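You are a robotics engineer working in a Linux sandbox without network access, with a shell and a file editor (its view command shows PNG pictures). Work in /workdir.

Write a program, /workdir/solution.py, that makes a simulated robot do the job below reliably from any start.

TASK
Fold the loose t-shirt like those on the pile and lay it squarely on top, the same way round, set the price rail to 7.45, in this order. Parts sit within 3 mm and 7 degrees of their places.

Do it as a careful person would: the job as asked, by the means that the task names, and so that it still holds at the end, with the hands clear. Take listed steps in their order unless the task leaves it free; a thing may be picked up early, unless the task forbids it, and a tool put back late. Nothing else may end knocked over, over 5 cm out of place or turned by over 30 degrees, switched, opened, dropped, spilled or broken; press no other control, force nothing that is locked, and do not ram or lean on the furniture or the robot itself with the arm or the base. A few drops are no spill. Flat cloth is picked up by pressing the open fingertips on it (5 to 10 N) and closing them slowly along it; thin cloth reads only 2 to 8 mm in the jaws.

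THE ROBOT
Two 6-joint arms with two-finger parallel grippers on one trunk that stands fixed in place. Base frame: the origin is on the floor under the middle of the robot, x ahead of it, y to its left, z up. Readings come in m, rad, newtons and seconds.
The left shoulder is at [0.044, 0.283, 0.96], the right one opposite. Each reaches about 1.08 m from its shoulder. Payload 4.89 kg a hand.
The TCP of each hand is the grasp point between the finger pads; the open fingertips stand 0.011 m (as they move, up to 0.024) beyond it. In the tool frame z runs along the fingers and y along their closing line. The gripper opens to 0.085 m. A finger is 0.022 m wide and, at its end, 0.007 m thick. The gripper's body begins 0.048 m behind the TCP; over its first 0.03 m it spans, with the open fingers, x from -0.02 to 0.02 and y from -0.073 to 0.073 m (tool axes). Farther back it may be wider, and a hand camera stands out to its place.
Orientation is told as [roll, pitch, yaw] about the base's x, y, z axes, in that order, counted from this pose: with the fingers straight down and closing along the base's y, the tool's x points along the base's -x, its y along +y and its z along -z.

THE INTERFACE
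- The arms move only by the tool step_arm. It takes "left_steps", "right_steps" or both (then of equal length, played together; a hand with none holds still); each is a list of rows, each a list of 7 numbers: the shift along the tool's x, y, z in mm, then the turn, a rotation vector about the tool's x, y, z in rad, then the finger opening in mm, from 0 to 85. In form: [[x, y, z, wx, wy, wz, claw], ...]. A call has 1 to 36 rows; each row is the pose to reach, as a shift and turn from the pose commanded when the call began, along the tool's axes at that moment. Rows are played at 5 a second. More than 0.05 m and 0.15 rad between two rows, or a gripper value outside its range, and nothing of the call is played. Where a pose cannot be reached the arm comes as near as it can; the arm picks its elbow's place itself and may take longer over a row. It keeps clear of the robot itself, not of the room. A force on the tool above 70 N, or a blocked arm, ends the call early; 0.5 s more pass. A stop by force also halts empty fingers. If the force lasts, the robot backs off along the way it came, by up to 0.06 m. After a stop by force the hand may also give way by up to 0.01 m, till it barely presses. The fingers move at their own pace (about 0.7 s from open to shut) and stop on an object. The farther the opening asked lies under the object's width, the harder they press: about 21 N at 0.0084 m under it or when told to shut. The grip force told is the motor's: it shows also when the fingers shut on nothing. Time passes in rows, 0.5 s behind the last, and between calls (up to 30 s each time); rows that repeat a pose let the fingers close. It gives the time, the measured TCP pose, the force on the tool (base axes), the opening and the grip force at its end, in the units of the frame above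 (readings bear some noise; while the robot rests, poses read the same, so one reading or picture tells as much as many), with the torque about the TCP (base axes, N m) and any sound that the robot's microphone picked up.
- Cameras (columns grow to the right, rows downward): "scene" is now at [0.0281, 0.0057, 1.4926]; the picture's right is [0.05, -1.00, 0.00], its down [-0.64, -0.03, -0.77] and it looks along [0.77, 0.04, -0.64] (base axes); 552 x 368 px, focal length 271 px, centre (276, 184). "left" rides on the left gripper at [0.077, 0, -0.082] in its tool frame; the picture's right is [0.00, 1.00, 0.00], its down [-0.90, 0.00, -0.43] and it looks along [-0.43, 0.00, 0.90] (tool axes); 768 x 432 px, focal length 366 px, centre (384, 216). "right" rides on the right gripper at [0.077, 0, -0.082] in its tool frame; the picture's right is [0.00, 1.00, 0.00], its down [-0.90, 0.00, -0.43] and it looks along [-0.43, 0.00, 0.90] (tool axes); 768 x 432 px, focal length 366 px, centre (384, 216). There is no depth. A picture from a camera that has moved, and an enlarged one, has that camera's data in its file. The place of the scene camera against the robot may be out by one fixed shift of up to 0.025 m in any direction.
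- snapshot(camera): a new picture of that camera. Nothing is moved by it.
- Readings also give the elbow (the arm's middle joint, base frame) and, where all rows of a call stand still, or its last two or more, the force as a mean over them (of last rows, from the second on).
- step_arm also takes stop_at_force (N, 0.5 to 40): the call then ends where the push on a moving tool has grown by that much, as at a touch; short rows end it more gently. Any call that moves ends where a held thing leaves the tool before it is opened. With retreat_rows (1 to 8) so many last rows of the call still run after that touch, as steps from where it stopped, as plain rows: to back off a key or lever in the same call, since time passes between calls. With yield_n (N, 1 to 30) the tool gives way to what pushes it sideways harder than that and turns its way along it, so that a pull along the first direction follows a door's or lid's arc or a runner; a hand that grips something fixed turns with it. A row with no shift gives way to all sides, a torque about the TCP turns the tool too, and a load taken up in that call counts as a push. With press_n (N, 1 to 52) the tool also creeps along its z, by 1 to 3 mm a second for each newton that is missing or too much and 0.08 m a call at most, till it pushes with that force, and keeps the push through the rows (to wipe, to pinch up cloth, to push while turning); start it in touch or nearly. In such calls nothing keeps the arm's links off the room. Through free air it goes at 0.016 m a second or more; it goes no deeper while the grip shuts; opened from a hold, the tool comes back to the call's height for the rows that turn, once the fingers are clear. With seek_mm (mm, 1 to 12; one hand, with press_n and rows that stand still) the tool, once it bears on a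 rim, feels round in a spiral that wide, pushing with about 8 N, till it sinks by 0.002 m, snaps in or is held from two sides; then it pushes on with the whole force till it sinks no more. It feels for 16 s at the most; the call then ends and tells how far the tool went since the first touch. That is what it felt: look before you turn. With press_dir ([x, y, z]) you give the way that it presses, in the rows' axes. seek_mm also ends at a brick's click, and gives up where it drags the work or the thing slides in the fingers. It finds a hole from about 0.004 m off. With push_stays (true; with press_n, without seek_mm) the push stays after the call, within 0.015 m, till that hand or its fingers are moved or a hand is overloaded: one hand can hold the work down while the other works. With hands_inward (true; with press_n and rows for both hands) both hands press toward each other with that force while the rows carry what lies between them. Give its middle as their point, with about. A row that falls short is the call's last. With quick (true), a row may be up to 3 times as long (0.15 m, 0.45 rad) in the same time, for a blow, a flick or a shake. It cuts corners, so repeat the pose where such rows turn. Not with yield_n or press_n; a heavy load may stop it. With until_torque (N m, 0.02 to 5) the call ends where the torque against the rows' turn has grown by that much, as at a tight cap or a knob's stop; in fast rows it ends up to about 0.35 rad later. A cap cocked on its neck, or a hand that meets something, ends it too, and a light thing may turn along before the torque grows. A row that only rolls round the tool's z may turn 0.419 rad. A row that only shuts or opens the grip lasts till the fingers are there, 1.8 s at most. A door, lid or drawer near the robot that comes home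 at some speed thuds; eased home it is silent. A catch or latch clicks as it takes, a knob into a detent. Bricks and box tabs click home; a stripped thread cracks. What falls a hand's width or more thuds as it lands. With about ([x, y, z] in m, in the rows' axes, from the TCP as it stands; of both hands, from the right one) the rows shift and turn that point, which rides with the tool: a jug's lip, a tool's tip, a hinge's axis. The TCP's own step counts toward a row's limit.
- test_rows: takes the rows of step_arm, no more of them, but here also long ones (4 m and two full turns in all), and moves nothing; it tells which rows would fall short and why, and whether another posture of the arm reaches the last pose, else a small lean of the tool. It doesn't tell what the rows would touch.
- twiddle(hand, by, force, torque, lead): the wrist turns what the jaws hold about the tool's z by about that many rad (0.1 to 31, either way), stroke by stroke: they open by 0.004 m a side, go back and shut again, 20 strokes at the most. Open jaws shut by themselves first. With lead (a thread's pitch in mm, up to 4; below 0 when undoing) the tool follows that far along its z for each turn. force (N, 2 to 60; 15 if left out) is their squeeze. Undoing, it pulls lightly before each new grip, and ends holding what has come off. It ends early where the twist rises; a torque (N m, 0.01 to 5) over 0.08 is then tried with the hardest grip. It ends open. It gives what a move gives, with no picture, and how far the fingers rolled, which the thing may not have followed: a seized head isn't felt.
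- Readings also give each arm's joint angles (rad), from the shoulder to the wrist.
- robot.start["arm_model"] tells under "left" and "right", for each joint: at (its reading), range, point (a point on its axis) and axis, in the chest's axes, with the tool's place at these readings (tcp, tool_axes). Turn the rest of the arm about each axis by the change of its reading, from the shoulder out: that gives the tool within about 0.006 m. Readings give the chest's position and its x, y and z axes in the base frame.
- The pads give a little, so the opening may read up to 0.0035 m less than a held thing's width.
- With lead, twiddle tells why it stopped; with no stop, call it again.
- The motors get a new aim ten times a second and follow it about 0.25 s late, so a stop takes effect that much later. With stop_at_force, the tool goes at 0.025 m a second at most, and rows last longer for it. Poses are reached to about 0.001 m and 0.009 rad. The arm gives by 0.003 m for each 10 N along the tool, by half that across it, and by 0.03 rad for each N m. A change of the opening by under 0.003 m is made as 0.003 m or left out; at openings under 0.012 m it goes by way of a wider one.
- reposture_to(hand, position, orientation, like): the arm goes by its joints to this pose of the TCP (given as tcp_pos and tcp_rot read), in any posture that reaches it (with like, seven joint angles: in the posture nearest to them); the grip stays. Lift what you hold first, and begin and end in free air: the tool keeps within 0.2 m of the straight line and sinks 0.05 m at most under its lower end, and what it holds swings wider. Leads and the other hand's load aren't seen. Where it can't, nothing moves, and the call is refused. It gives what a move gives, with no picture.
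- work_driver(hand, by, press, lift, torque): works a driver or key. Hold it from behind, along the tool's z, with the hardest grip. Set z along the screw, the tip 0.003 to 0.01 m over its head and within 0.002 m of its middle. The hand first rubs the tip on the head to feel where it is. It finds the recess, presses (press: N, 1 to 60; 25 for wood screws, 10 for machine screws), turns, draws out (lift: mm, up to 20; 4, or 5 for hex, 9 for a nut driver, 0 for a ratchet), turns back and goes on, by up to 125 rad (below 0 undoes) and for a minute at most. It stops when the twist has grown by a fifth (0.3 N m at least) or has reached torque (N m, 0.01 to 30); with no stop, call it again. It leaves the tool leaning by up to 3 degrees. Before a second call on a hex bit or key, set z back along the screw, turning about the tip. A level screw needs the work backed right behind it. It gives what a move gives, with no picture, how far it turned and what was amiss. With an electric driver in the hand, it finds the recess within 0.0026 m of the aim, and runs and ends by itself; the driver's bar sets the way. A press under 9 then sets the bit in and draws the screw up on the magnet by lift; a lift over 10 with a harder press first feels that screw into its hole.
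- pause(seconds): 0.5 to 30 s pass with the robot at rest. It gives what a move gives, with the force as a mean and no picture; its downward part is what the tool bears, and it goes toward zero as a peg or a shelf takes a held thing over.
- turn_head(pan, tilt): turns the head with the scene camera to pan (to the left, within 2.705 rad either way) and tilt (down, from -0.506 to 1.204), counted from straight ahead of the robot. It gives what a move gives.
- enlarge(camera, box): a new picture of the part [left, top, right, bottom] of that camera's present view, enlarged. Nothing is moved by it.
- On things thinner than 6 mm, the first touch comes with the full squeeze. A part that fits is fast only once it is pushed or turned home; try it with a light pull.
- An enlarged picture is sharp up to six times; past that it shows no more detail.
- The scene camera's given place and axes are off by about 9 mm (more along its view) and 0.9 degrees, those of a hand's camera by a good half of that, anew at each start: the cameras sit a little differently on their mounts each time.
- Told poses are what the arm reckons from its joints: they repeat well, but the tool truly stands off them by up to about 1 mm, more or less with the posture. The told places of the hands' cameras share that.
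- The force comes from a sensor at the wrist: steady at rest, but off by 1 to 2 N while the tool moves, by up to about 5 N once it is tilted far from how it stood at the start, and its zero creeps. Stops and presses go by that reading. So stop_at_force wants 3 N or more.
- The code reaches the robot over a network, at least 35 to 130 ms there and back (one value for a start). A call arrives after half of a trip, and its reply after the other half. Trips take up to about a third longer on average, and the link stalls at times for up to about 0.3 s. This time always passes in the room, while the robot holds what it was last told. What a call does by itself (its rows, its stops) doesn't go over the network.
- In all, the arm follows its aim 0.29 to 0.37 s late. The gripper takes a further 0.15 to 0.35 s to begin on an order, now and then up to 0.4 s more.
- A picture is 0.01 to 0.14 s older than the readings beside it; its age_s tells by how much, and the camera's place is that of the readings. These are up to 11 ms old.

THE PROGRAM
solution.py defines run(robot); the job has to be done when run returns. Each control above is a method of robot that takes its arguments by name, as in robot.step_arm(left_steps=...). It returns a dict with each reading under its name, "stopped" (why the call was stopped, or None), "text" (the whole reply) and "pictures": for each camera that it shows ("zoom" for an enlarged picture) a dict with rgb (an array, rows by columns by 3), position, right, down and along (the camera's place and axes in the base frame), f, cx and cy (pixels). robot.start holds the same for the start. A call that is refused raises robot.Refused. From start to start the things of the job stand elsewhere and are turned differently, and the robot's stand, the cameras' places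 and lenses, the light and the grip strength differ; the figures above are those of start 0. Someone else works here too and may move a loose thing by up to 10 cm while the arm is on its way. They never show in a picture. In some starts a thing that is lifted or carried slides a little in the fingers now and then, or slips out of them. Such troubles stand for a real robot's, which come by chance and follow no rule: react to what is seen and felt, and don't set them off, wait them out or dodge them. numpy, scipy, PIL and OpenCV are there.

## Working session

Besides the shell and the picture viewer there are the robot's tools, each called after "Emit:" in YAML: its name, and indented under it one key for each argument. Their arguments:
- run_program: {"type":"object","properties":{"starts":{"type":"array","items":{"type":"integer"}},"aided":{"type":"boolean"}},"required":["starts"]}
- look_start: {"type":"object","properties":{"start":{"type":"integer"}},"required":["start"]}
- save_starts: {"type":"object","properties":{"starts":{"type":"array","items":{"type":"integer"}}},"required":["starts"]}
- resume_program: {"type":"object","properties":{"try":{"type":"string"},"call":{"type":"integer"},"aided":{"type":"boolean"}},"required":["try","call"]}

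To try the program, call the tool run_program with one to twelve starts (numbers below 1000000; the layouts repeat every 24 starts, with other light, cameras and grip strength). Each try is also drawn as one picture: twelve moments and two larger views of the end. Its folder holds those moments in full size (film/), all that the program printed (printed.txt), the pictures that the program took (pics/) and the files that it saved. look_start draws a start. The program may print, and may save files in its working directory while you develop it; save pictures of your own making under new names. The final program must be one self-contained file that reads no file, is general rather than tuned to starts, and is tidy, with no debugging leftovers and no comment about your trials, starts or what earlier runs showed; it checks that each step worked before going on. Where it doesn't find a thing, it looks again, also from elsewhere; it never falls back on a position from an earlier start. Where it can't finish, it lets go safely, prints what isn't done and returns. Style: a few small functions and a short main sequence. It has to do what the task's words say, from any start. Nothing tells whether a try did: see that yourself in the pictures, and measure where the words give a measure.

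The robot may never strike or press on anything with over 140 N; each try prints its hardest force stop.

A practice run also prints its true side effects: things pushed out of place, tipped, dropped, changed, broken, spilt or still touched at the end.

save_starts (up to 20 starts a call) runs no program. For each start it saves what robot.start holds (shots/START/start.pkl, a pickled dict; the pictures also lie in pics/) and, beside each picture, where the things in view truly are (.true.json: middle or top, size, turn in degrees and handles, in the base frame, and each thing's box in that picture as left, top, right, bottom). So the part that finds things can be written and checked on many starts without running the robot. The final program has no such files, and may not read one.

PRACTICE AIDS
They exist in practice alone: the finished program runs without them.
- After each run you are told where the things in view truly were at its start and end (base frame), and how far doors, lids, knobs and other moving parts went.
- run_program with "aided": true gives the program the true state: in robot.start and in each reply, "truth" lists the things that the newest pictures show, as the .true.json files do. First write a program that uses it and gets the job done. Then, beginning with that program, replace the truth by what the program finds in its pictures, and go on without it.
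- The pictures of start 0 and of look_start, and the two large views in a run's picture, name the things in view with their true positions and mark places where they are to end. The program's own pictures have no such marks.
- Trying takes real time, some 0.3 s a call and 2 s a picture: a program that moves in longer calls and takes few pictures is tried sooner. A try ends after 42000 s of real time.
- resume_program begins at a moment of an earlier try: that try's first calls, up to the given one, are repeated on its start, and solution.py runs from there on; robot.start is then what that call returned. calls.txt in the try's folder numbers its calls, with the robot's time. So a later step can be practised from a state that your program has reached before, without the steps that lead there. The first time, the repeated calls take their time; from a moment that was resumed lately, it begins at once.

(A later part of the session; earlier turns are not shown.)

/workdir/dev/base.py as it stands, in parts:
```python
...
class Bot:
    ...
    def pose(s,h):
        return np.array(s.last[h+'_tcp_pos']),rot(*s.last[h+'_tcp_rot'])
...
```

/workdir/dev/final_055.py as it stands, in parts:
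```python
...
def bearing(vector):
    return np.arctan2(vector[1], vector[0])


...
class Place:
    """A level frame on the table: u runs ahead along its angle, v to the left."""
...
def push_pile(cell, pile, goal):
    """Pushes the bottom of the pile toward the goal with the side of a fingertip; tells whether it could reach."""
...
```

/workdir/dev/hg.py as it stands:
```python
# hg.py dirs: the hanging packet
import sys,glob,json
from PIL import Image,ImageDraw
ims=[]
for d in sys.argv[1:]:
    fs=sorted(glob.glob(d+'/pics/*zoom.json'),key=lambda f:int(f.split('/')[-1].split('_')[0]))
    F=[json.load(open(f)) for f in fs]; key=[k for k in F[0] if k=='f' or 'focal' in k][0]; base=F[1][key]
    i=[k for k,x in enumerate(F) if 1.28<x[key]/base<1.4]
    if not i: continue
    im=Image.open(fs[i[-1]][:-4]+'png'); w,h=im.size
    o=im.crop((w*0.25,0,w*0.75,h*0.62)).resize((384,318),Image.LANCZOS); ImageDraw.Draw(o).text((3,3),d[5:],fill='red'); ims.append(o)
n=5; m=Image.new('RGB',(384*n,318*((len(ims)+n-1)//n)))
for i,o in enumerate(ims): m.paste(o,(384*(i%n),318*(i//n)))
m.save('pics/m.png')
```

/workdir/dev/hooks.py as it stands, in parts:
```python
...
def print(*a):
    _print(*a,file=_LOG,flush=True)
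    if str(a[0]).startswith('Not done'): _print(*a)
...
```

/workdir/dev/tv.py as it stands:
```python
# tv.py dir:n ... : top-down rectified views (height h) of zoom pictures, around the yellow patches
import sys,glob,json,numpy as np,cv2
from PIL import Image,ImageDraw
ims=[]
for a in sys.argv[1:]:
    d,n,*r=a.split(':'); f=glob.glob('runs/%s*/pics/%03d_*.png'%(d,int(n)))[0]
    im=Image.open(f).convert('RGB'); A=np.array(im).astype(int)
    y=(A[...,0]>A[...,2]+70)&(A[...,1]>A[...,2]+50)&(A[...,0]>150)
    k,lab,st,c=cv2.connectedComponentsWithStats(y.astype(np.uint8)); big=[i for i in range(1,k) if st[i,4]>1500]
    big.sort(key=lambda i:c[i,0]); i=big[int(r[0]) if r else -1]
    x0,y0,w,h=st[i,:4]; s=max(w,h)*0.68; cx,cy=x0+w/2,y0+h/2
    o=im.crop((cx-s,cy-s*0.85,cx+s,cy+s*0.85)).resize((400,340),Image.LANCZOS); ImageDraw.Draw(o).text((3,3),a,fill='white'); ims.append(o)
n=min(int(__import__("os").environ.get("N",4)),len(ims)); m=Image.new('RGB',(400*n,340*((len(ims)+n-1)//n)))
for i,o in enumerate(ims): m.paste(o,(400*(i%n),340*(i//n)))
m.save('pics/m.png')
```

Emit:
run_program:
  starts: [2022,2043,2040,2035,2018,2014,2036,2034]
  aided: true

```text
start 2022: the program ran to its end; ended at 414 s after 209 calls; force stops 0; side effects: none; picture: runs/061_start2022/film.png
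truly, at the start (base frame, m): yellow t-shirt middle [0.875, 0.258, 0.742], its own corners (two of the hem, then the upper outer ends) [[0.638, 0.099, 0.742], [0.649, 0.431, 0.742], [0.998, 0.506, 0.743], [0.982, 0.002, 0.743]], the middle of its top edge [1.078, 0.251, 0.742], 100% lying open; price rail middle [0.72, -0.26, 0.753], turned -90.0 degrees; green pound tile middle [0.798, -0.356, 0.766], turned 6.0 degrees; red seven tile middle [0.659, -0.167, 0.766], turned -165.0 degrees; black point tile middle [0.837, -0.005, 0.766], turned 168.0 degrees; blue four tile middle [0.633, -0.011, 0.766], turned -42.0 degrees; purple five tile middle [0.77, -0.104, 0.766], turned -11.0 degrees; folded yellow t-shirt middle [0.968, -0.291, 0.771], turned -89.0 degrees; folded yellow t-shirt middle [0.966, -0.288, 0.75], turned -92.0 degrees
truly, at the end (base frame, m): yellow t-shirt middle [0.947, -0.276, 0.795], its own corners (two of the hem, then the upper outer ends) [[1.051, -0.215, 0.786], [1.031, -0.333, 0.787], [0.991, -0.286, 0.79], [0.986, -0.269, 0.793]], the middle of its top edge [1.059, -0.29, 0.783], 29% lying open; price rail middle [0.72, -0.26, 0.753], turned -90.0 degrees; green pound tile middle [0.699, -0.413, 0.766], turned -60.0 degrees; red seven tile middle [0.659, -0.167, 0.766], turned -165.0 degrees; black point tile middle [0.706, -0.074, 0.766], turned 120.0 degrees; blue four tile middle [0.668, -0.109, 0.766], turned -60.0 degrees; purple five tile middle [0.77, -0.104, 0.766], turned -11.0 degrees; blue seed tube middle [0.736, -0.85, 0.769], turned -90.0 degrees; soil tamper middle [0.803, -0.85, 0.775], turned -90.0 degrees

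start 2043: the program ran to its end; ended at 428 s after 212 calls; force stops 0; side effects: none; picture: runs/061_start2043/film.png
truly, at the start (base frame, m): yellow t-shirt middle [0.959, 0.345, 0.742], its own corners (two of the hem, then the upper outer ends) [[0.709, 0.207, 0.742], [0.749, 0.538, 0.742], [1.104, 0.582, 0.743], [1.043, 0.081, 0.743]], the middle of its top edge [1.161, 0.32, 0.742], 100% lying open; price rail middle [0.77, -0.16, 0.753], turned -90.0 degrees; green pound tile middle [0.691, -0.195, 0.766], turned 0.0 degrees; red seven tile middle [0.714, -0.028, 0.766], turned -56.0 degrees; black point tile middle [0.698, -0.274, 0.766], turned -115.0 degrees; blue four tile middle [0.707, -0.133, 0.766], turned -127.0 degrees; purple five tile middle [0.811, 0.099, 0.766], turned -137.0 degrees
truly, at the end (base frame, m): yellow t-shirt middle [1.012, -0.099, 0.795], its own corners (two of the hem, then the upper outer ends) [[1.122, -0.101, 0.787], [1.082, -0.162, 0.789], [1.073, -0.105, 0.791], [1.038, -0.144, 0.802]], the middle of its top edge [1.117, -0.137, 0.783], 28% lying open; price rail middle [0.77, -0.16, 0.753], turned -90.0 degrees; green pound tile middle [0.691, -0.195, 0.766], turned 0.0 degrees; red seven tile middle [0.87, -0.277, 0.747], turned -150.0 degrees; black point tile middle [0.698, -0.274, 0.766], turned -115.0 degrees; blue four tile middle [0.707, -0.133, 0.766], turned -127.0 degrees; purple five tile middle [0.792, -0.314, 0.766], turned -60.0 degrees; blue seed tube middle [0.786, -0.75, 0.769], turned -90.0 degrees; dust blower middle [0.786, -0.816, 0.782], turned -90.0 degrees; soil tamper middle [0.853, -0.75, 0.775], turned -90.0 degrees; purple seed tube middle [0.719, -0.882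, 0.769], turned -90.0 degrees; yellow seed tube middle [0.853, -0.816, 0.769], turned -90.0 degrees

start 2040: the program ran to its end; ended at 304 s after 154 calls; force stops 0; side effects: none; picture: runs/061_start2040/film.png
truly, at the start (base frame, m): yellow t-shirt middle [0.864, 0.236, 0.742], its own corners (two of the hem, then the upper outer ends) [[0.639, 0.061, 0.742], [0.627, 0.394, 0.742], [0.97, 0.492, 0.743], [0.988, -0.012, 0.743]], the middle of its top edge [1.067, 0.243, 0.742], 100% lying open; price rail middle [0.727, -0.258, 0.753], turned -89.0 degrees; green pound tile middle [0.725, -0.429, 0.766], turned 48.0 degrees; red seven tile middle [0.65, -0.094, 0.766], turned -138.0 degrees; black point tile middle [0.646, -0.343, 0.766], turned -120.0 degrees; blue four tile middle [0.689, 0.025, 0.766], turned 173.0 degrees; purple five tile middle [0.644, -0.275, 0.766], turned 133.0 degrees; folded yellow t-shirt middle [0.948, -0.196, 0.771], turned -59.0 degrees; folded yellow t-shirt middle [0.944, -0.198, 0.75], turned -61.0 degrees
truly, at the end (base frame, m): yellow t-shirt middle [0.952, -0.21, 0.795], its own corners (two of the hem, then the upper outer ends) [[1.019, -0.134, 0.786], [1.044, -0.195, 0.789], [0.972, -0.171, 0.792], [1.01, -0.207, 0.798]], the middle of its top edge [1.059, -0.169, 0.783], 29% lying open; price rail middle [0.727, -0.258, 0.753], turned -89.0 degrees; green pound tile middle [0.725, -0.429, 0.766], turned 48.0 degrees; red seven tile middle [0.65, -0.094, 0.766], turned -138.0 degrees; black point tile middle [0.646, -0.343, 0.766], turned -120.0 degrees; blue four tile middle [0.754, -0.07, 0.766], turned 120.0 degrees; purple five tile middle [0.644, -0.275, 0.766], turned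 133.0 degrees; blue seed tube middle [0.736, -0.85, 0.769], turned -90.0 degrees; soil tamper middle [0.803, -0.85, 0.775], turned -90.0 degrees

start 2035: the program ran to its end; ended at 418 s after 206 calls; force stops 0; side effects: none; picture: runs/061_start2035/film.png
truly, at the start (base frame, m): yellow t-shirt middle [0.963, 0.315, 0.742], its own corners (two of the hem, then the upper outer ends) [[0.711, 0.182, 0.742], [0.757, 0.512, 0.742], [1.111, 0.549, 0.743], [1.042, 0.049, 0.743]], the middle of its top edge [1.164, 0.287, 0.742], 100% lying open; price rail middle [0.762, -0.226, 0.753], turned -96.0 degrees; green pound tile middle [0.681, -0.163, 0.766], turned -146.0 degrees; red seven tile middle [0.732, 0.049, 0.766], turned -17.0 degrees; black point tile middle [0.721, -0.017, 0.766], turned -178.0 degrees; blue four tile middle [0.826, -0.391, 0.766], turned -132.0 degrees; purple five tile middle [0.782, -0.015, 0.766], turned 28.0 degrees; folded yellow t-shirt middle [0.986, -0.199, 0.771], turned -113.0 degrees
truly, at the end (base frame, m): yellow t-shirt middle [0.98, -0.209, 0.795], its own corners (two of the hem, then the upper outer ends) [[1.08, -0.175, 0.787], [1.051, -0.263, 0.792], [1.032, -0.206, 0.797], [1.02, -0.245, 0.797]], the middle of its top edge [1.092, -0.241, 0.783], 28% lying open; price rail middle [0.762, -0.226, 0.753], turned -96.0 degrees; green pound tile middle [0.681, -0.163, 0.766], turned -146.0 degrees; red seven tile middle [0.756, -0.072, 0.766], turned -60.0 degrees; black point tile middle [0.756, -0.382, 0.766], turned 120.0 degrees; blue four tile middle [0.826, -0.391, 0.766], turned -132.0 degrees; purple five tile middle [0.708, -0.097, 0.766], turned -60.0 degrees; blue seed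 tube middle [0.786, -0.8, 0.769], turned -90.0 degrees; soil tamper middle [0.853, -0.8, 0.775], turned -90.0 degrees; dust blower middle [0.786, -0.866, 0.782], turned -90.0 degrees

start 2018: the program ran to its end; ended at 344 s after 170 calls; force stops 0; side effects: none; picture: runs/061_start2018/film.png
truly, at the start (base frame, m): yellow t-shirt middle [0.891, 0.198, 0.742], its own corners (two of the hem, then the upper outer ends) [[0.657, 0.035, 0.742], [0.662, 0.368, 0.742], [1.01, 0.448, 0.743], [1.002, -0.057, 0.743]], the middle of its top edge [1.094, 0.194, 0.742], 100% lying open; price rail middle [0.715, -0.324, 0.753], turned -97.0 degrees; green pound tile middle [0.675, -0.054, 0.766], turned -147.0 degrees; red seven tile middle [0.695, -0.152, 0.766], turned 82.0 degrees; black point tile middle [0.653, -0.463, 0.766], turned 44.0 degrees; blue four tile middle [0.631, -0.044, 0.766], turned 72.0 degrees; purple five tile middle [0.649, -0.337, 0.766], turned -95.0 degrees
truly, at the end (base frame, m): yellow t-shirt middle [0.99, -0.235, 0.796], its own corners (two of the hem, then the upper outer ends) [[1.077, -0.181, 0.784], [1.055, -0.281, 0.796], [1.039, -0.25, 0.799], [1.042, -0.265, 0.807]], the middle of its top edge [1.103, -0.259, 0.783], 29% lying open; price rail middle [0.715, -0.324, 0.753], turned -97.0 degrees; green pound tile middle [0.758, -0.099, 0.766], turned 120.0 degrees; red seven tile middle [0.695, -0.152, 0.766], turned 82.0 degrees; black point tile middle [0.653, -0.463, 0.766], turned 44.0 degrees; blue four tile middle [0.706, -0.095, 0.766], turned -60.0 degrees; purple five tile middle [0.649, -0.337, 0.766], turned -95.0 degrees; blue seed tube middle [0.736, -0.9, 0.769], turned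 -90.0 degrees

start 2014: the program ran to its end; ended at 342 s after 172 calls; force stops 0; side effects: none; picture: runs/061_start2014/film.png
truly, at the start (base frame, m): yellow t-shirt middle [0.899, 0.239, 0.742], its own corners (two of the hem, then the upper outer ends) [[0.682, 0.054, 0.742], [0.655, 0.385, 0.742], [0.993, 0.499, 0.743], [1.034, -0.004, 0.743]], the middle of its top edge [1.101, 0.255, 0.742], 100% lying open; price rail middle [0.695, -0.261, 0.753], turned -83.0 degrees; green pound tile middle [0.626, -0.395, 0.766], turned 63.0 degrees; red seven tile middle [0.62, -0.195, 0.766], turned 99.0 degrees; black point tile middle [0.687, -0.409, 0.766], turned 15.0 degrees; blue four tile middle [0.683, -0.039, 0.766], turned -114.0 degrees; purple five tile middle [0.742, -0.04, 0.766], turned -127.0 degrees; folded yellow t-shirt middle [0.897, -0.325, 0.771], turned -93.0 degrees; folded yellow t-shirt middle [0.895, -0.325, 0.75], turned -96.0 degrees
truly, at the end (base frame, m): yellow t-shirt middle [0.891, -0.322, 0.795], its own corners (two of the hem, then the upper outer ends) [[0.972, -0.294, 0.803], [0.97, -0.359, 0.793], [0.943, -0.305, 0.793], [0.931, -0.35, 0.801]], the middle of its top edge [1.009, -0.324, 0.783], 29% lying open; price rail middle [0.695, -0.261, 0.753], turned -83.0 degrees; green pound tile middle [0.626, -0.395, 0.766], turned 63.0 degrees; red seven tile middle [0.62, -0.195, 0.766], turned 99.0 degrees; black point tile middle [0.687, -0.409, 0.766], turned 15.0 degrees; blue four tile middle [0.704, -0.101, 0.766], turned 120.0 degrees; purple five tile middle [0.651, -0.073, 0.766], turned -60.0 degrees; blue seed tube middle [0.736, -0.85, 0.769], turned -90.0 degrees; soil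 tamper middle [0.803, -0.85, 0.775], turned -90.0 degrees

start 2036: the program ran to its end; ended at 351 s after 177 calls; force stops 0; side effects: none; picture: runs/061_start2036/film.png
truly, at the start (base frame, m): yellow t-shirt middle [0.871, 0.23, 0.742], its own corners (two of the hem, then the upper outer ends) [[0.637, 0.067, 0.742], [0.643, 0.4, 0.742], [0.99, 0.48, 0.743], [0.982, -0.024, 0.743]], the middle of its top edge [1.074, 0.226, 0.742], 100% lying open; price rail middle [0.652, -0.187, 0.753], turned -92.0 degrees; green pound tile middle [0.654, -0.446, 0.766], turned -9.0 degrees; red seven tile middle [0.654, -0.01, 0.766], turned 15.0 degrees; black point tile middle [0.747, -0.292, 0.766], turned -110.0 degrees; blue four tile middle [0.752, -0.365, 0.766], turned 170.0 degrees; purple five tile middle [0.678, -0.057, 0.766], turned -18.0 degrees
truly, at the end (base frame, m): yellow t-shirt middle [0.945, -0.247, 0.798], its own corners (two of the hem, then the upper outer ends) [[1.054, -0.233, 0.792], [1.016, -0.278, 0.798], [0.992, -0.254, 0.792], [0.975, -0.278, 0.811]], the middle of its top edge [1.048, -0.278, 0.783], 27% lying open; price rail middle [0.652, -0.187, 0.753], turned -92.0 degrees; green pound tile middle [0.654, -0.446, 0.766], turned -9.0 degrees; red seven tile middle [0.756, -0.114, 0.766], turned -59.0 degrees; black point tile middle [0.747, -0.292, 0.766], turned -110.0 degrees; blue four tile middle [0.752, -0.365, 0.766], turned 170.0 degrees; purple five tile middle [0.75, -0.176, 0.766], turned -60.0 degrees; blue seed tube middle [0.736, -0.85, 0.769], turned -90.0 degrees; soil tamper middle [0.803, -0.85, 0.775], turned -90.0 degrees

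start 2034: the program ran to its end; ended at 393 s after 197 calls; force stops 0; side effects: none; picture: runs/061_start2034/film.png
truly, at the start (base frame, m): yellow t-shirt middle [0.877, 0.276, 0.742], its own corners (two of the hem, then the upper outer ends) [[0.632, 0.13, 0.742], [0.661, 0.462, 0.742], [1.013, 0.518, 0.743], [0.97, 0.015, 0.743]], the middle of its top edge [1.079, 0.259, 0.742], 100% lying open; price rail middle [0.688, -0.239, 0.753], turned -82.0 degrees; green pound tile middle [0.615, -0.188, 0.766], turned 96.0 degrees; red seven tile middle [0.658, 0.014, 0.766], turned 24.0 degrees; black point tile middle [0.62, -0.302, 0.766], turned -112.0 degrees; blue four tile middle [0.731, -0.015, 0.766], turned -138.0 degrees; purple five tile middle [0.768, -0.471, 0.766], turned 59.0 degrees
truly, at the end (base frame, m): yellow t-shirt middle [0.946, -0.281, 0.795], its own corners (two of the hem, then the upper outer ends) [[1.046, -0.292, 0.792], [0.999, -0.364, 0.787], [0.996, -0.322, 0.79], [0.984, -0.299, 0.798]], the middle of its top edge [1.051, -0.335, 0.783], 28% lying open; price rail middle [0.688, -0.239, 0.753], turned -82.0 degrees; green pound tile middle [0.615, -0.188, 0.766], turned 96.0 degrees; red seven tile middle [0.708, -0.072, 0.766], turned -60.0 degrees; black point tile middle [0.62, -0.302, 0.766], turned -112.0 degrees; blue four tile middle [0.748, -0.394, 0.766], turned 120.0 degrees; purple five tile middle [0.768, -0.471, 0.766], turned 59.0 degrees; blue seed tube middle [0.736, -0.85, 0.769], turned -90.0 degrees; soil tamper middle [0.803, -0.85, 0.775], turned -90.0 degrees
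```

```bash
cd /workdir; for d in runs/061*; do echo "== $d"; grep -A1 "^LAID\|^find_crease" $d/log.txt | grep true | sed 's/ z .*top/ top/; s/ *true corners//'; grep -E '^(find_pile|draw_pile|lay_on_pile|sticks|Not|  NOT)' $d/log.txt | sed 's/ t=.*//; s/find_pile -> //' | cut -c1-60 | tr '\n' ' '; echo; done; python3 dev/hg.py runs/061*; cp pics/m.png pics/m1.png; N=5 python3 dev/tv.py $(for d in runs/061*; do echo ${d##*/}:$(ls $d/pics | grep zoom.png | tail -1 | cut -d_ -f1); done); python3 -c "
from PIL import Image
a,b=Image.open('pics/m1.png'),Image.open('pics/m.png'); m=Image.new('RGB',(b.width,a.height+b.height)); m.paste(a,(0,0)); m.paste(b,(0,a.height)); m.save('pics/m.png')"
```

```text
== runs/061_start2014
 [[-14, -92], [-13, 90], [-204, 85], [-206, -98]] own [[-203, 8], [-203, -36], [-148, 12], [-136, -29]] neck [-211, -1] top 0.036
 [[-108, -89], [109, -86], [97, 93], [-107, 80]] own [[68, 33], [72, -32], [40, 19], [33, -27]] neck [107, 5] top 0.079
(0.895 -0.321 -4.4)   NOT ARRIVED   NOT ARRIVED (0.896 -0.321 -4.4) draw_pile -> True (0.896 -0.149 0.6) lay_on_pile -> True (0.892 -0.147 3.6) (0.899 -0.240 5.9) (0.897 -0.318 -1.1) (0.901 -0.318 -1.1) sticks_out -> 0.005169724243666517 
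== runs/061_start2018
 [[-17, -85], [-10, 87], [-215, 78], [-212, -101]] own [[-213, 18], [-205, -26], [-158, -4], [-136, -32]] neck [-218, -13] top 0.037
 [[-107, -85], [101, -102], [96, 88], [-108, 71]] own [[68, 63], [62, -40], [41, -12], [46, -26]] neck [106, -11] top 0.080
(1.011 -0.224 -3.7)   NOT ARRIVED (1.011 -0.224 -3.8) draw_pile -> True (0.949 -0.054 3.2) lay_on_pile -> True (0.950 -0.056 2.1) (0.983 -0.149 1.7) (0.999 -0.233 -9.5) (1.001 -0.234 -10.4) sticks_out -> 0.017913863507212302 
== runs/061_start2022
 [[-11, -97], [-11, 87], [-218, 66], [-203, -103]] own [[-207, 5], [-210, -38], [-149, -16], [-127, 0]] neck [-208, -8] top 0.034
 [[-111, -99], [92, -105], [95, 86], [-105, 77]] own [[88, 61], [75, -59], [31, -15], [26, 1]] neck [100, -14] top 0.079
(0.964 -0.288 -0.5)   NOT ARRIVED   NOT ARRIVED   NOT ARRIVED   NOT ARRIVED   NOT ARRIVED   NOT ARRIVED   NOT ARRIVED   NOT ARRIVED (0.967 -0.287 -0.7) draw_pile -> True (0.950 -0.068 2.6) lay_on_pile -> True (0.947 -0.070 2.1) (0.948 -0.171 -1.5) (0.959 -0.271 -2.5) (0.955 -0.272 -4.2) sticks_out -> 0.012789035866805432 
== runs/061_start2034
 [[-9, -93], [-14, 89], [-212, 69], [-205, -101]] own [[-211, 1], [-206, -25], [-152, -17], [-135, -6]] neck [-214, -12] top 0.034
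 [[-108, -84], [101, -91], [94, 91], [-109, 81]] own [[81, 36], [75, -49], [52, -14], [30, 0]] neck [107, 1] top 0.080
(0.969 -0.273 -33.3)   NOT ARRIVED   NOT ARRIVED   NOT ARRIVED   NOT ARRIVED   NOT ARRIVED   NOT ARRIVED   NOT ARRIVED (0.969 -0.273 -33.4) draw_pile -> True (0.947 -0.052 4.4) lay_on_pile -> True (0.944 -0.052 4.1) (0.954 -0.149 -4.9) (0.955 -0.238 -20.0) (0.954 -0.283 -30.9) (0.954 -0.283 -30.8) sticks_out -> 0.007529811486062724 
== runs/061_start2035
 [[-16, -89], [-14, 82], [-208, 86], [-208, -99]] own [[-216, 14], [-213, -34], [-151, 13], [-147, -21]] neck [-219, -4] top 0.036
 [[-112, -88], [96, -100], [89, 99], [-110, 71]] own [[76, 60], [73, -33], [39, 17], [39, -24]] neck [107, 0] top 0.079
(0.987 -0.195 -25.0)   NOT ARRIVED (0.987 -0.195 -24.9) draw_pile -> True (0.951 -0.057 2.1) lay_on_pile -> True (0.947 -0.057 1.2) (0.971 -0.151 -6.3) (0.986 -0.211 -20.7) (0.986 -0.211 -20.7) sticks_out -> 0.010443715634399019 
== runs/061_start2036
 [[-15, -95], [-16, 89], [-226, 63], [-201, -105]] own [[-220, 7], [-212, -20], [-151, -6], [-127, -27]] neck [-210, -11] top 0.039
 [[-116, -86], [94, -92], [91, 82], [-109, 83]] own [[84, 42], [61, -13], [31, 3], [22, -24]] neck [91, -3] top 0.084
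(0.961 -0.250 -34.7)   NOT ARRIVED   NOT ARRIVED   NOT ARRIVED   NOT ARRIVED   NOT ARRIVED   NOT ARRIVED   NOT ARRIVED (0.961 -0.250 -34.8) draw_pile -> True (0.949 -0.056 5.4) lay_on_pile -> True (0.944 -0.058 3.5) (0.952 -0.154 -5.9) (0.957 -0.247 -19.2) (0.957 -0.247 -19.1) sticks_out -> 0.005505716114186724 
== runs/061_start2040
 [[-21, -93], [-21, 94], [-212, 82], [-203, -102]] own [[-221, 8], [-211, -21], [-145, 22], [-139, -27]] neck [-215, -8] top 0.034
 [[-108, -82], [95, -98], [95, 92], [-101, 87]] own [[83, 39], [80, -27], [26, 25], [44, -24]] neck [104, -10] top 0.075
(0.948 -0.199 29.7)   NOT ARRIVED   NOT ARRIVED   NOT ARRIVED   NOT ARRIVED   NOT ARRIVED   NOT ARRIVED   NOT ARRIVED   NOT ARRIVED (0.948 -0.199 29.6) draw_pile -> True (0.947 -0.105 18.6) lay_on_pile -> True (0.944 -0.107 20.4) (0.958 -0.206 27.3) (0.958 -0.207 27.3) sticks_out -> 0.007725502819816181 
== runs/061_start2043
 [[-15, -76], [-10, 92], [-220, 81], [-209, -81]] own [[-219, 27], [-205, -13], [-145, 32], [-138, -17]] neck [-212, 18] top 0.039
 [[-112, -70], [98, -92], [94, 90], [-109, 84]] own [[89, 49], [77, -24], [46, 25], [31, -26]] neck [102, 10] top 0.080
(0.980 -0.105 -20.4)   NOT ARRIVED   NOT ARRIVED   NOT ARRIVED   NOT ARRIVED (0.980 -0.105 -20.3) draw_pile -> True (0.952 -0.057 1.2) lay_on_pile -> True (0.951 -0.055 2.2) (1.023 -0.131 3.7) (1.017 -0.108 -24.7) (1.018 -0.109 -23.7) sticks_out -> 0.011415182934746396 
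```

View /workdir/pics/m.png

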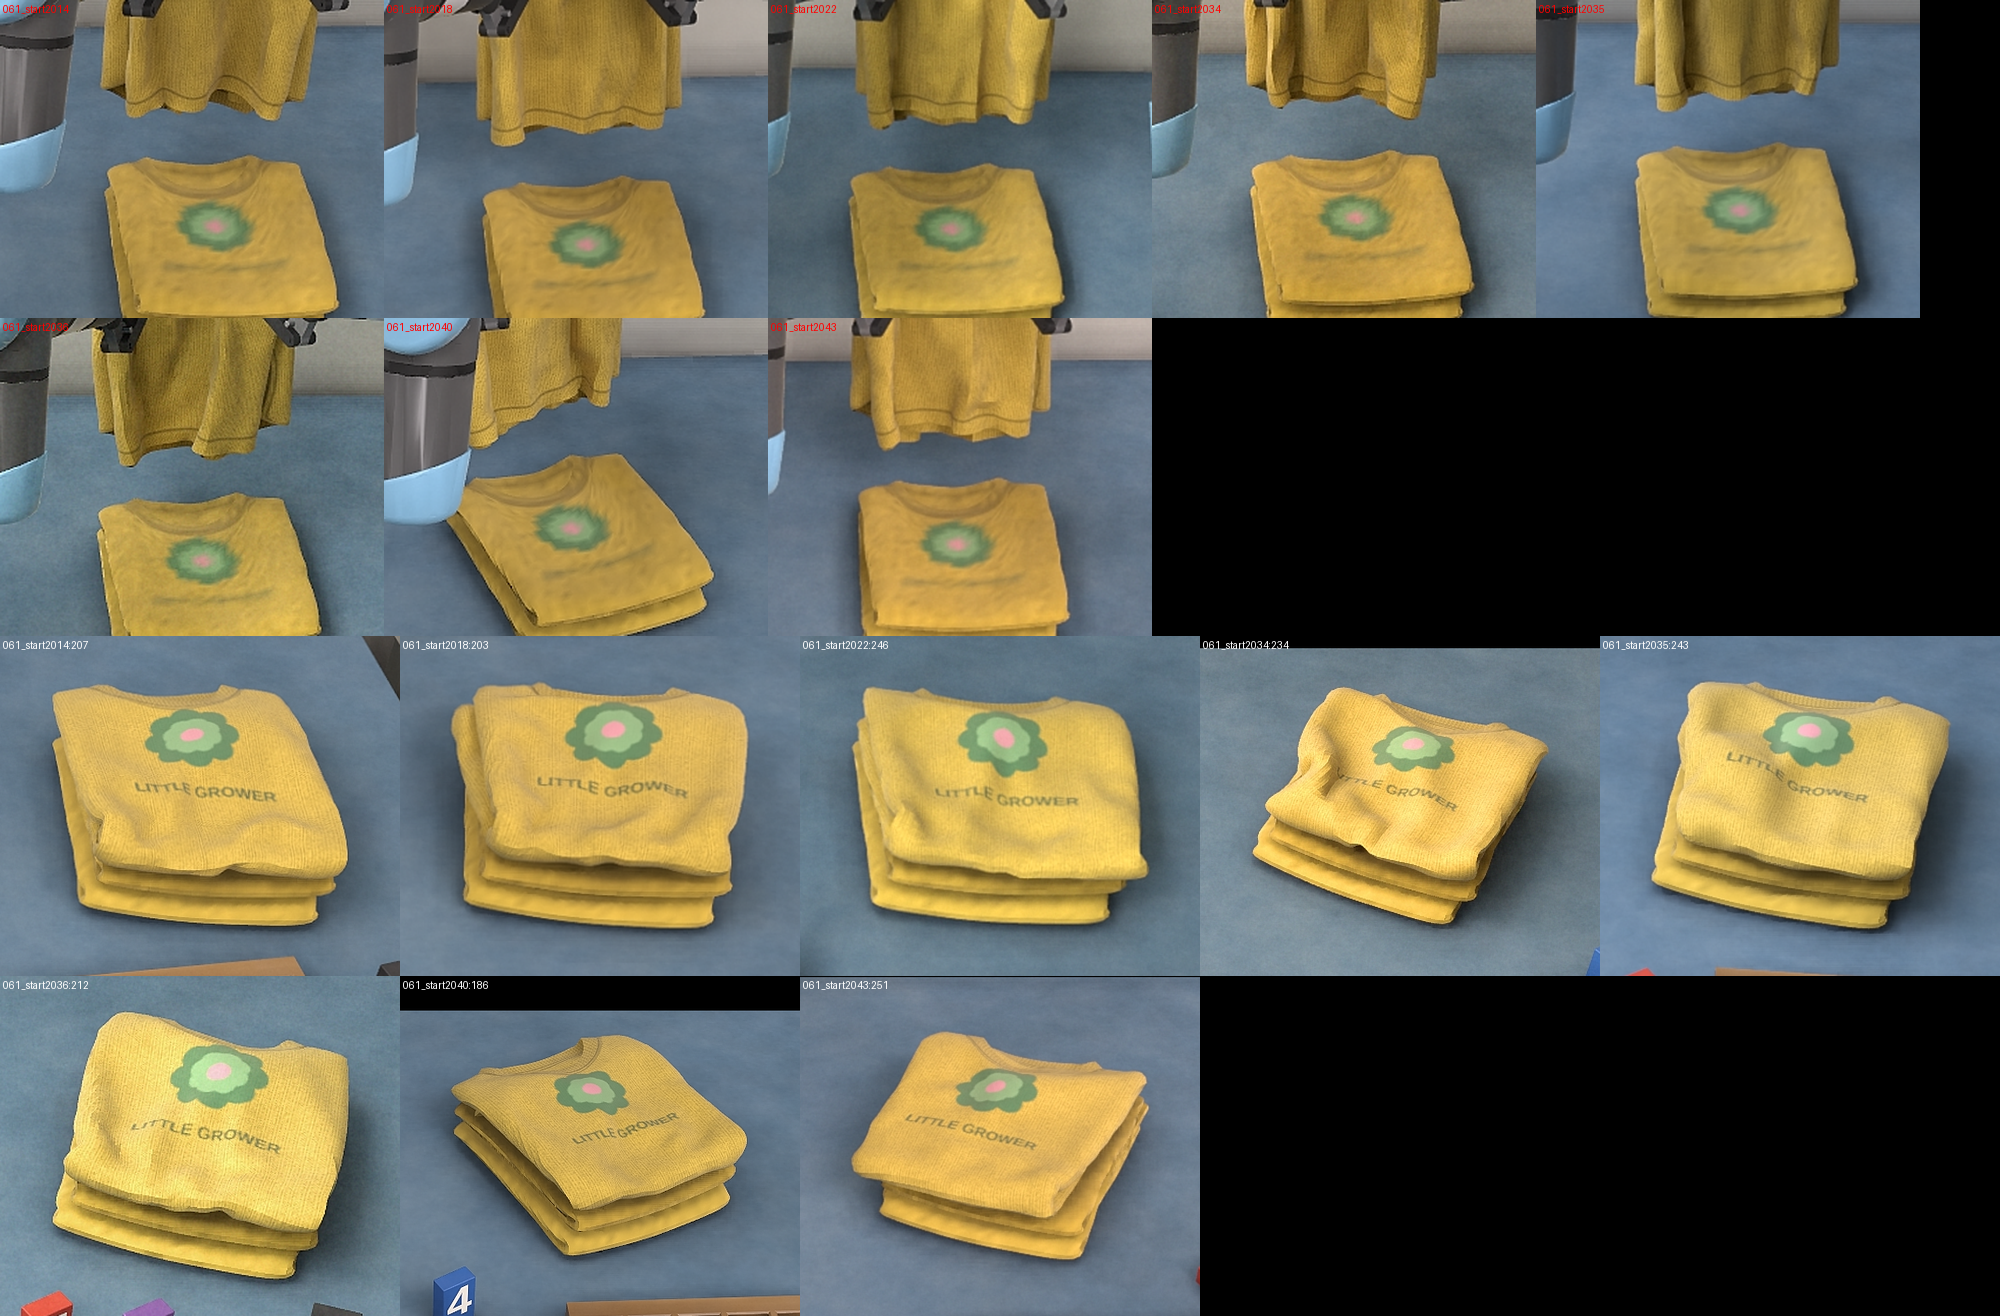

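```bash
cd /workdir; grep -h "NOT ARR" runs/061_start2022/log.txt runs/061_start2043/log.txt runs/061_start2018/log.txt | cut -c1-230; echo; grep -c "NOT ARR" runs/053*/log.txt | tr '\n' ' '; python3 - <<'E'
import importlib.util,numpy as np
spec=importlib.util.spec_from_file_location('s','/workdir/dev/final_055.py'); S=importlib.util.module_from_spec(spec); spec.loader.exec_module(S)
class A(S.Arms):
    def __init__(s): s.table=0.74; s.log=[]; s.pose={}
    def park(s): pass
    def lift(s,*a): pass
    def move(s,h,*p,**k): s.log.append((h,p[-1])); s.pose[h]=p[-1]; return True
class C:
    def cloth_has_moved(s): return False
P=lambda x,y,a:S.Place((x,y),np.radians(a))
for p,g in [((0.951,-0.055,2.2),(0.98,-0.105,-20.3)),((0.944,-0.052,4.1),(0.969,-0.273,-33.4)),((0.954,-0.149,-4.9),(0.969,-0.273,-33.4)),((0.955,-0.238,-20),(0.969,-0.273,-33.4)),((0.971,-0.151,-6.3),(0.987,-0.195,-25))]:
    c=C(); c.arms=A(); p=P(*p); S.push_pile(c,p,P(*g)); (h,a),(_,b)=c.arms.log[:2]; up=-a.axes[:,2]
    print(h,'slant %.0f'%(np.degrees(S.bearing(b.tip-a.tip)-p.angle)+90),'lean away from the side %.0f'%np.degrees(np.arctan2(up@p.v,up[2])),'back %.0f'%np.degrees(np.arctan2(-up@p.u,up[2])))
E
```

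```text
  NOT ARRIVED t=209 stopped in row 3 (left hand): the held thing left the tool; the comman {} left want [0.801 0.102 0.12 ] got [0.8   0.1   0.105]
  NOT ARRIVED t=231  {} left want [0.954 0.229 0.102] got [0.954 0.229 0.096] right want [0.659 0.215 0.095] got [0.658 0.214 0.067]
  NOT ARRIVED t=232  {} left want [0.954 0.229 0.12 ] got [0.953 0.229 0.103] right want [0.658 0.214 0.12 ] got [0.658 0.214 0.069]
  NOT ARRIVED t=233  {} left want [0.953 0.229 0.12 ] got [0.953 0.229 0.103] right want [0.658 0.214 0.12 ] got [0.658 0.214 0.069]
  NOT ARRIVED t=234  {} left want [0.953 0.229 0.12 ] got [0.953 0.229 0.103] right want [0.658 0.214 0.12 ] got [0.658 0.214 0.069]
  NOT ARRIVED t=249 stopped in row 3 (left hand): the held thing left the tool; the comman {} left want [0.837 0.091 0.12 ] got [0.837 0.09  0.105]
  NOT ARRIVED t=285 stopped in row 3 (left hand): the held thing left the tool; the comman {} left want [0.772 0.161 0.12 ] got [0.771 0.16  0.113]
  NOT ARRIVED t=327 stopped in row 3 (left hand): the held thing left the tool; the comman {} left want [0.699 0.189 0.12 ] got [0.698 0.19  0.113]
  NOT ARRIVED t=75 stopped in row 3 (right hand): the held thing left the tool; the comma {} right want [ 0.714 -0.028  0.13 ] got [ 0.713 -0.029  0.129]
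  NOT ARRIVED t=263 stopped in row 3 (left hand): the held thing left the tool; the comman {} left want [0.9   0.124 0.12 ] got [0.9   0.123 0.105]
  NOT ARRIVED t=298 stopped in row 3 (left hand): the held thing left the tool; the comman {} left want [0.825 0.111 0.12 ] got [0.824 0.111 0.105]
  NOT ARRIVED t=341 stopped in row 3 (left hand): the held thing left the tool; the comman {} left want [0.75  0.189 0.12 ] got [0.75  0.19  0.113]
  NOT ARRIVED t=176 stopped in row 3 (left hand): the held thing left the tool; the comman {} left want [0.828 0.056 0.12 ] got [0.827 0.056 0.105]

runs/053_start1011/log.txt:2 runs/053_start1018/log.txt:4 runs/053_start1024/log.txt:7 runs/053_start1026/log.txt:8 runs/053_start1035/log.txt:3 runs/053_start1036/log.txt:6 runs/053_start1051/log.txt:1 runs/053_start2002/log.txt:2 right slant 45 lean away from the side -9 back 29
left slant 11 lean away from the side 10 back 26
right slant 23 lean away from the side 6 back 25
right slant 45 lean away from the side -0 back 20
right slant 45 lean away from the side -5 back 25
```

```bash
cd /workdir && wc -l src/* && cat src/e_pile.py
```

```text
  212 src/a_motion.py
  175 src/b_vision.py
  101 src/c_cell.py
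  242 src/d_shirt.py
  145 src/e_pile.py
  240 src/f_tiles.py
   21 src/z_main.py
 1136 total
# ---------------------------------------------------------------- the pile

PILE_HEIGHT = 0.042
ALL_LAYERS = 3.7  # the jaws read more than this many mm when they hold the side flaps too
PILE_RIM = [(0.110, 0.050, 0.027), (0.088, 0.088, 0.032), (-0.012, 0.093, 0.034), (-0.105, 0.084, 0.027),
            (-0.116, 0.062, 0.027)]
PILE = np.array([(u, side * v, h - below) for side in (1, -1) for below in (0, 0.021) for u, v, h in PILE_RIM])
FULL_PILE = np.vstack([PILE, PILE + 0.03 * UP])


def find_pile(cell, shape=PILE, good=0.006):
    pile = cell.find(cell.survey(), 'yellow', shape, radians([-25, 25]), good)
    if not pile:
        raise Failed('the pile was not found')
    cell.pile_outline = pile.points(shape)
    return pile


def over_pile(pile, u, height, pitch, opening=0):
    return vee(pile, u, PILE_HEIGHT + height, pitch, opening)


def laying_path(pile):
    """The hands' way from where the hanging collar meets the pile's far edge to where the crease lies down."""
    return [over_pile(pile, *stop) for stop in [(0.10, 0.235, 68), (0.097, 0.195, 65), (-0.1, 0.014, 45)]]


def can_lay(arms, pile, spare=0.0):
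    beyond = Place(pile(spare), pile.angle)
    return all(arms.reaches(hand, pose) for poses in laying_path(beyond) for hand, pose in poses.items())


def draw_pile(cell, pile):
    """Draws the pile by the least amount that lets both hands lay the shirt on it; tells whether it was touched."""
    easy = Place((min(pile.xy[0], 0.945), -0.05), np.clip(pile.angle, radians(4), radians(13)))
    places = (pile.toward(easy, share) for share in np.linspace(0, 1, 21))
    goal = next((place for place in places if can_lay(cell.arms, place, 0.012)), easy)
    return slide(cell, 'right', pile(-0.01, 0, PILE_HEIGHT - 0.004), 0.3, [pile, goal], settle=11)


def lay_down(arms, pile):
    """Lays the hanging packet on the pile, collar first, and draws the open jaws off its crease."""
    far, *down = laying_path(pile)
    drawing_off = [over_pile(pile, u, height, 45, 30) for u, height in [(-0.1, 0.014), (-0.107, 0.018), (-0.16, 0.04)]]
    arms.go([far, far] + down + down[-1:], step=0.012)
    arms.go(drawing_off, step=0.012)
    arms.lift(0.16)


def lay_on_pile(cell, packet, pile, last_try):
    """Lifts the packet by its crease and lays it face up on the pile, or else back; tells whether it is on the pile."""
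    arms, crease = cell.arms, find_crease(cell, packet)
    lifting = [vee(crease, *stop) for stop in [(0.005, 0.02, 0), (-0.065, 0.17, 10), (-0.105, 0.29, 30)]]
    back_down = [vee(crease, *stop) for stop in [(-0.2, 0.26, 30), (-0.2, 0.2, 20), (0.015, 0.016, 0)]]
    pinched = pinch(cell, crease_grips(crease), toward=dict.fromkeys(SIDES, crease.u))
    if pinched and (last_try or holds_cloth(arms, ALL_LAYERS)):
        arms.go(lifting + laying_path(pile)[:1] * 3, step=0.02)
        seen = cell.find([cell.zoom(pile.xy, 0.6)], 'yellow', PILE, [pile.angle], 0.002) or pile
        pile = pile if seen.near(pile, 0.015, 8) else seen
        if holds_cloth(arms) and can_lay(arms, pile):
            lay_down(arms, pile)
            return True
        arms.go(back_down, step=0.015)
    arms.let_go()
    return False


def pushed(pile, point, shift):
    """Where the pile comes to lie when its point (u, v) is taken along by the shift: it swings like a trailer."""
    lever, before = np.linalg.norm(point), wrapped(pile.angle + bearing(point) - bearing(shift))
    after = 2 * np.arctan(np.tan(before / 2) * np.exp(-np.linalg.norm(shift) * lever / (0.0056 + lever ** 2)))
    return placed(point, (pile(*point) + shift)[:2], pile.angle + after - before)


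def strokes_toward(pile, goal):
    """The pushes on a side of the pile that bring it nearer to the goal, the best first."""
    def miss(place):
        return np.hypot(np.linalg.norm(place.xy - goal.xy), 0.1 * (place.angle - goal.angle))

    strokes = []
    for side, u, slant in product(SIDES.values(), np.linspace(-0.06, 0.06, 9), radians(np.linspace(-45, 45, 9))):
        way = Place(pile(u, side * 0.09), pile.angle - side * np.pi / 2 + slant)
        strokes += [(miss(pushed(pile, (u, side * 0.07), (distance + 0.003) * way.u)), side, way, distance)
                    for distance in np.linspace(0.02, 0.095, 6)]
    return [stroke for left, *stroke in sorted(strokes, key=lambda s: s[0]) if left < miss(pile) - 0.004]


def push_pile(cell, pile, goal):
    """Pushes the bottom of the pile toward the goal with the side of a fingertip; tells whether it could reach."""
    arms = cell.arms
    arms.park()
    for (side, way, distance), pitch, hand in product(strokes_toward(pile, goal), radians(range(0, 37, 3)), SIDES):
        axes = aim(way.angle + side * np.pi / 2, pitch, -side * radians(14), -side * np.pi / 2)
        start, end = (Pose(way(u - 0.011, 0, 0.012), axes, 0) for u in (-0.025, distance))
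        above = start.moved(0.1 * UP - side * 0.04 * way.v)
        if all(arms.reaches(hand, pose) for pose in (above, start, end)):
            if arms.move(hand, above, start) and not cell.cloth_has_moved():
                arms.move(hand, end, step=0.008)
                arms.move(hand, arms.pose[hand].moved(-0.025 * way.u))
            arms.lift(0.14)
            return True
    return False


def return_pile(cell, home):
    """Pushes the pile back to where it stood before it was drawn within reach."""
    for _ in range(7):
        pile = find_pile(cell, FULL_PILE, 0.012)
        if pile.near(home, 0.025, 20) or not push_pile(cell, pile, home):
            break
    if not pile.near(home, 0.045, 27):
        raise Failed('the pile is not back in its place')


def sticks_out(cell):
    """How far cloth shows beyond the outline of a neat pile of three."""
    pile = find_pile(cell, FULL_PILE, 0.012)
    view = cell.overlook(pile.xy, 0.4)
    stack = blobs(view.painted('yellow'), 5)[0]
    gap = (stack @ DIRECTIONS.T).max(0) - (view.pixels(pile.points(FULL_PILE)) @ DIRECTIONS.T).max(0)
    return gap.max() * np.linalg.norm(pile() - view.place) / view.focal


def stack_shirt(cell):
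    """Folds the shirt and lays it on the pile, which is drawn within reach for that and then put back."""
    pile = find_pile(cell)
    clear_tiles(cell, pile)
    packet, home = fold_shirt(cell), None
    try:
        for go in range(10):
            packet, pile = turn_packet(cell, packet), find_pile(cell)
            if not can_lay(cell.arms, pile):
                home = (home or pile) if draw_pile(cell, pile) else home
            elif lay_on_pile(cell, packet, pile, last_try=go > 4):
                break
            packet = find_shirt(cell, ['packet'], packet.angle).place
        else:
            raise Failed('the folded shirt could not be laid on the pile')
    finally:
        if home:
            return_pile(cell, home)
    if sticks_out(cell) > 0.018:
        raise Failed('the shirt does not lie squarely on the pile')
```

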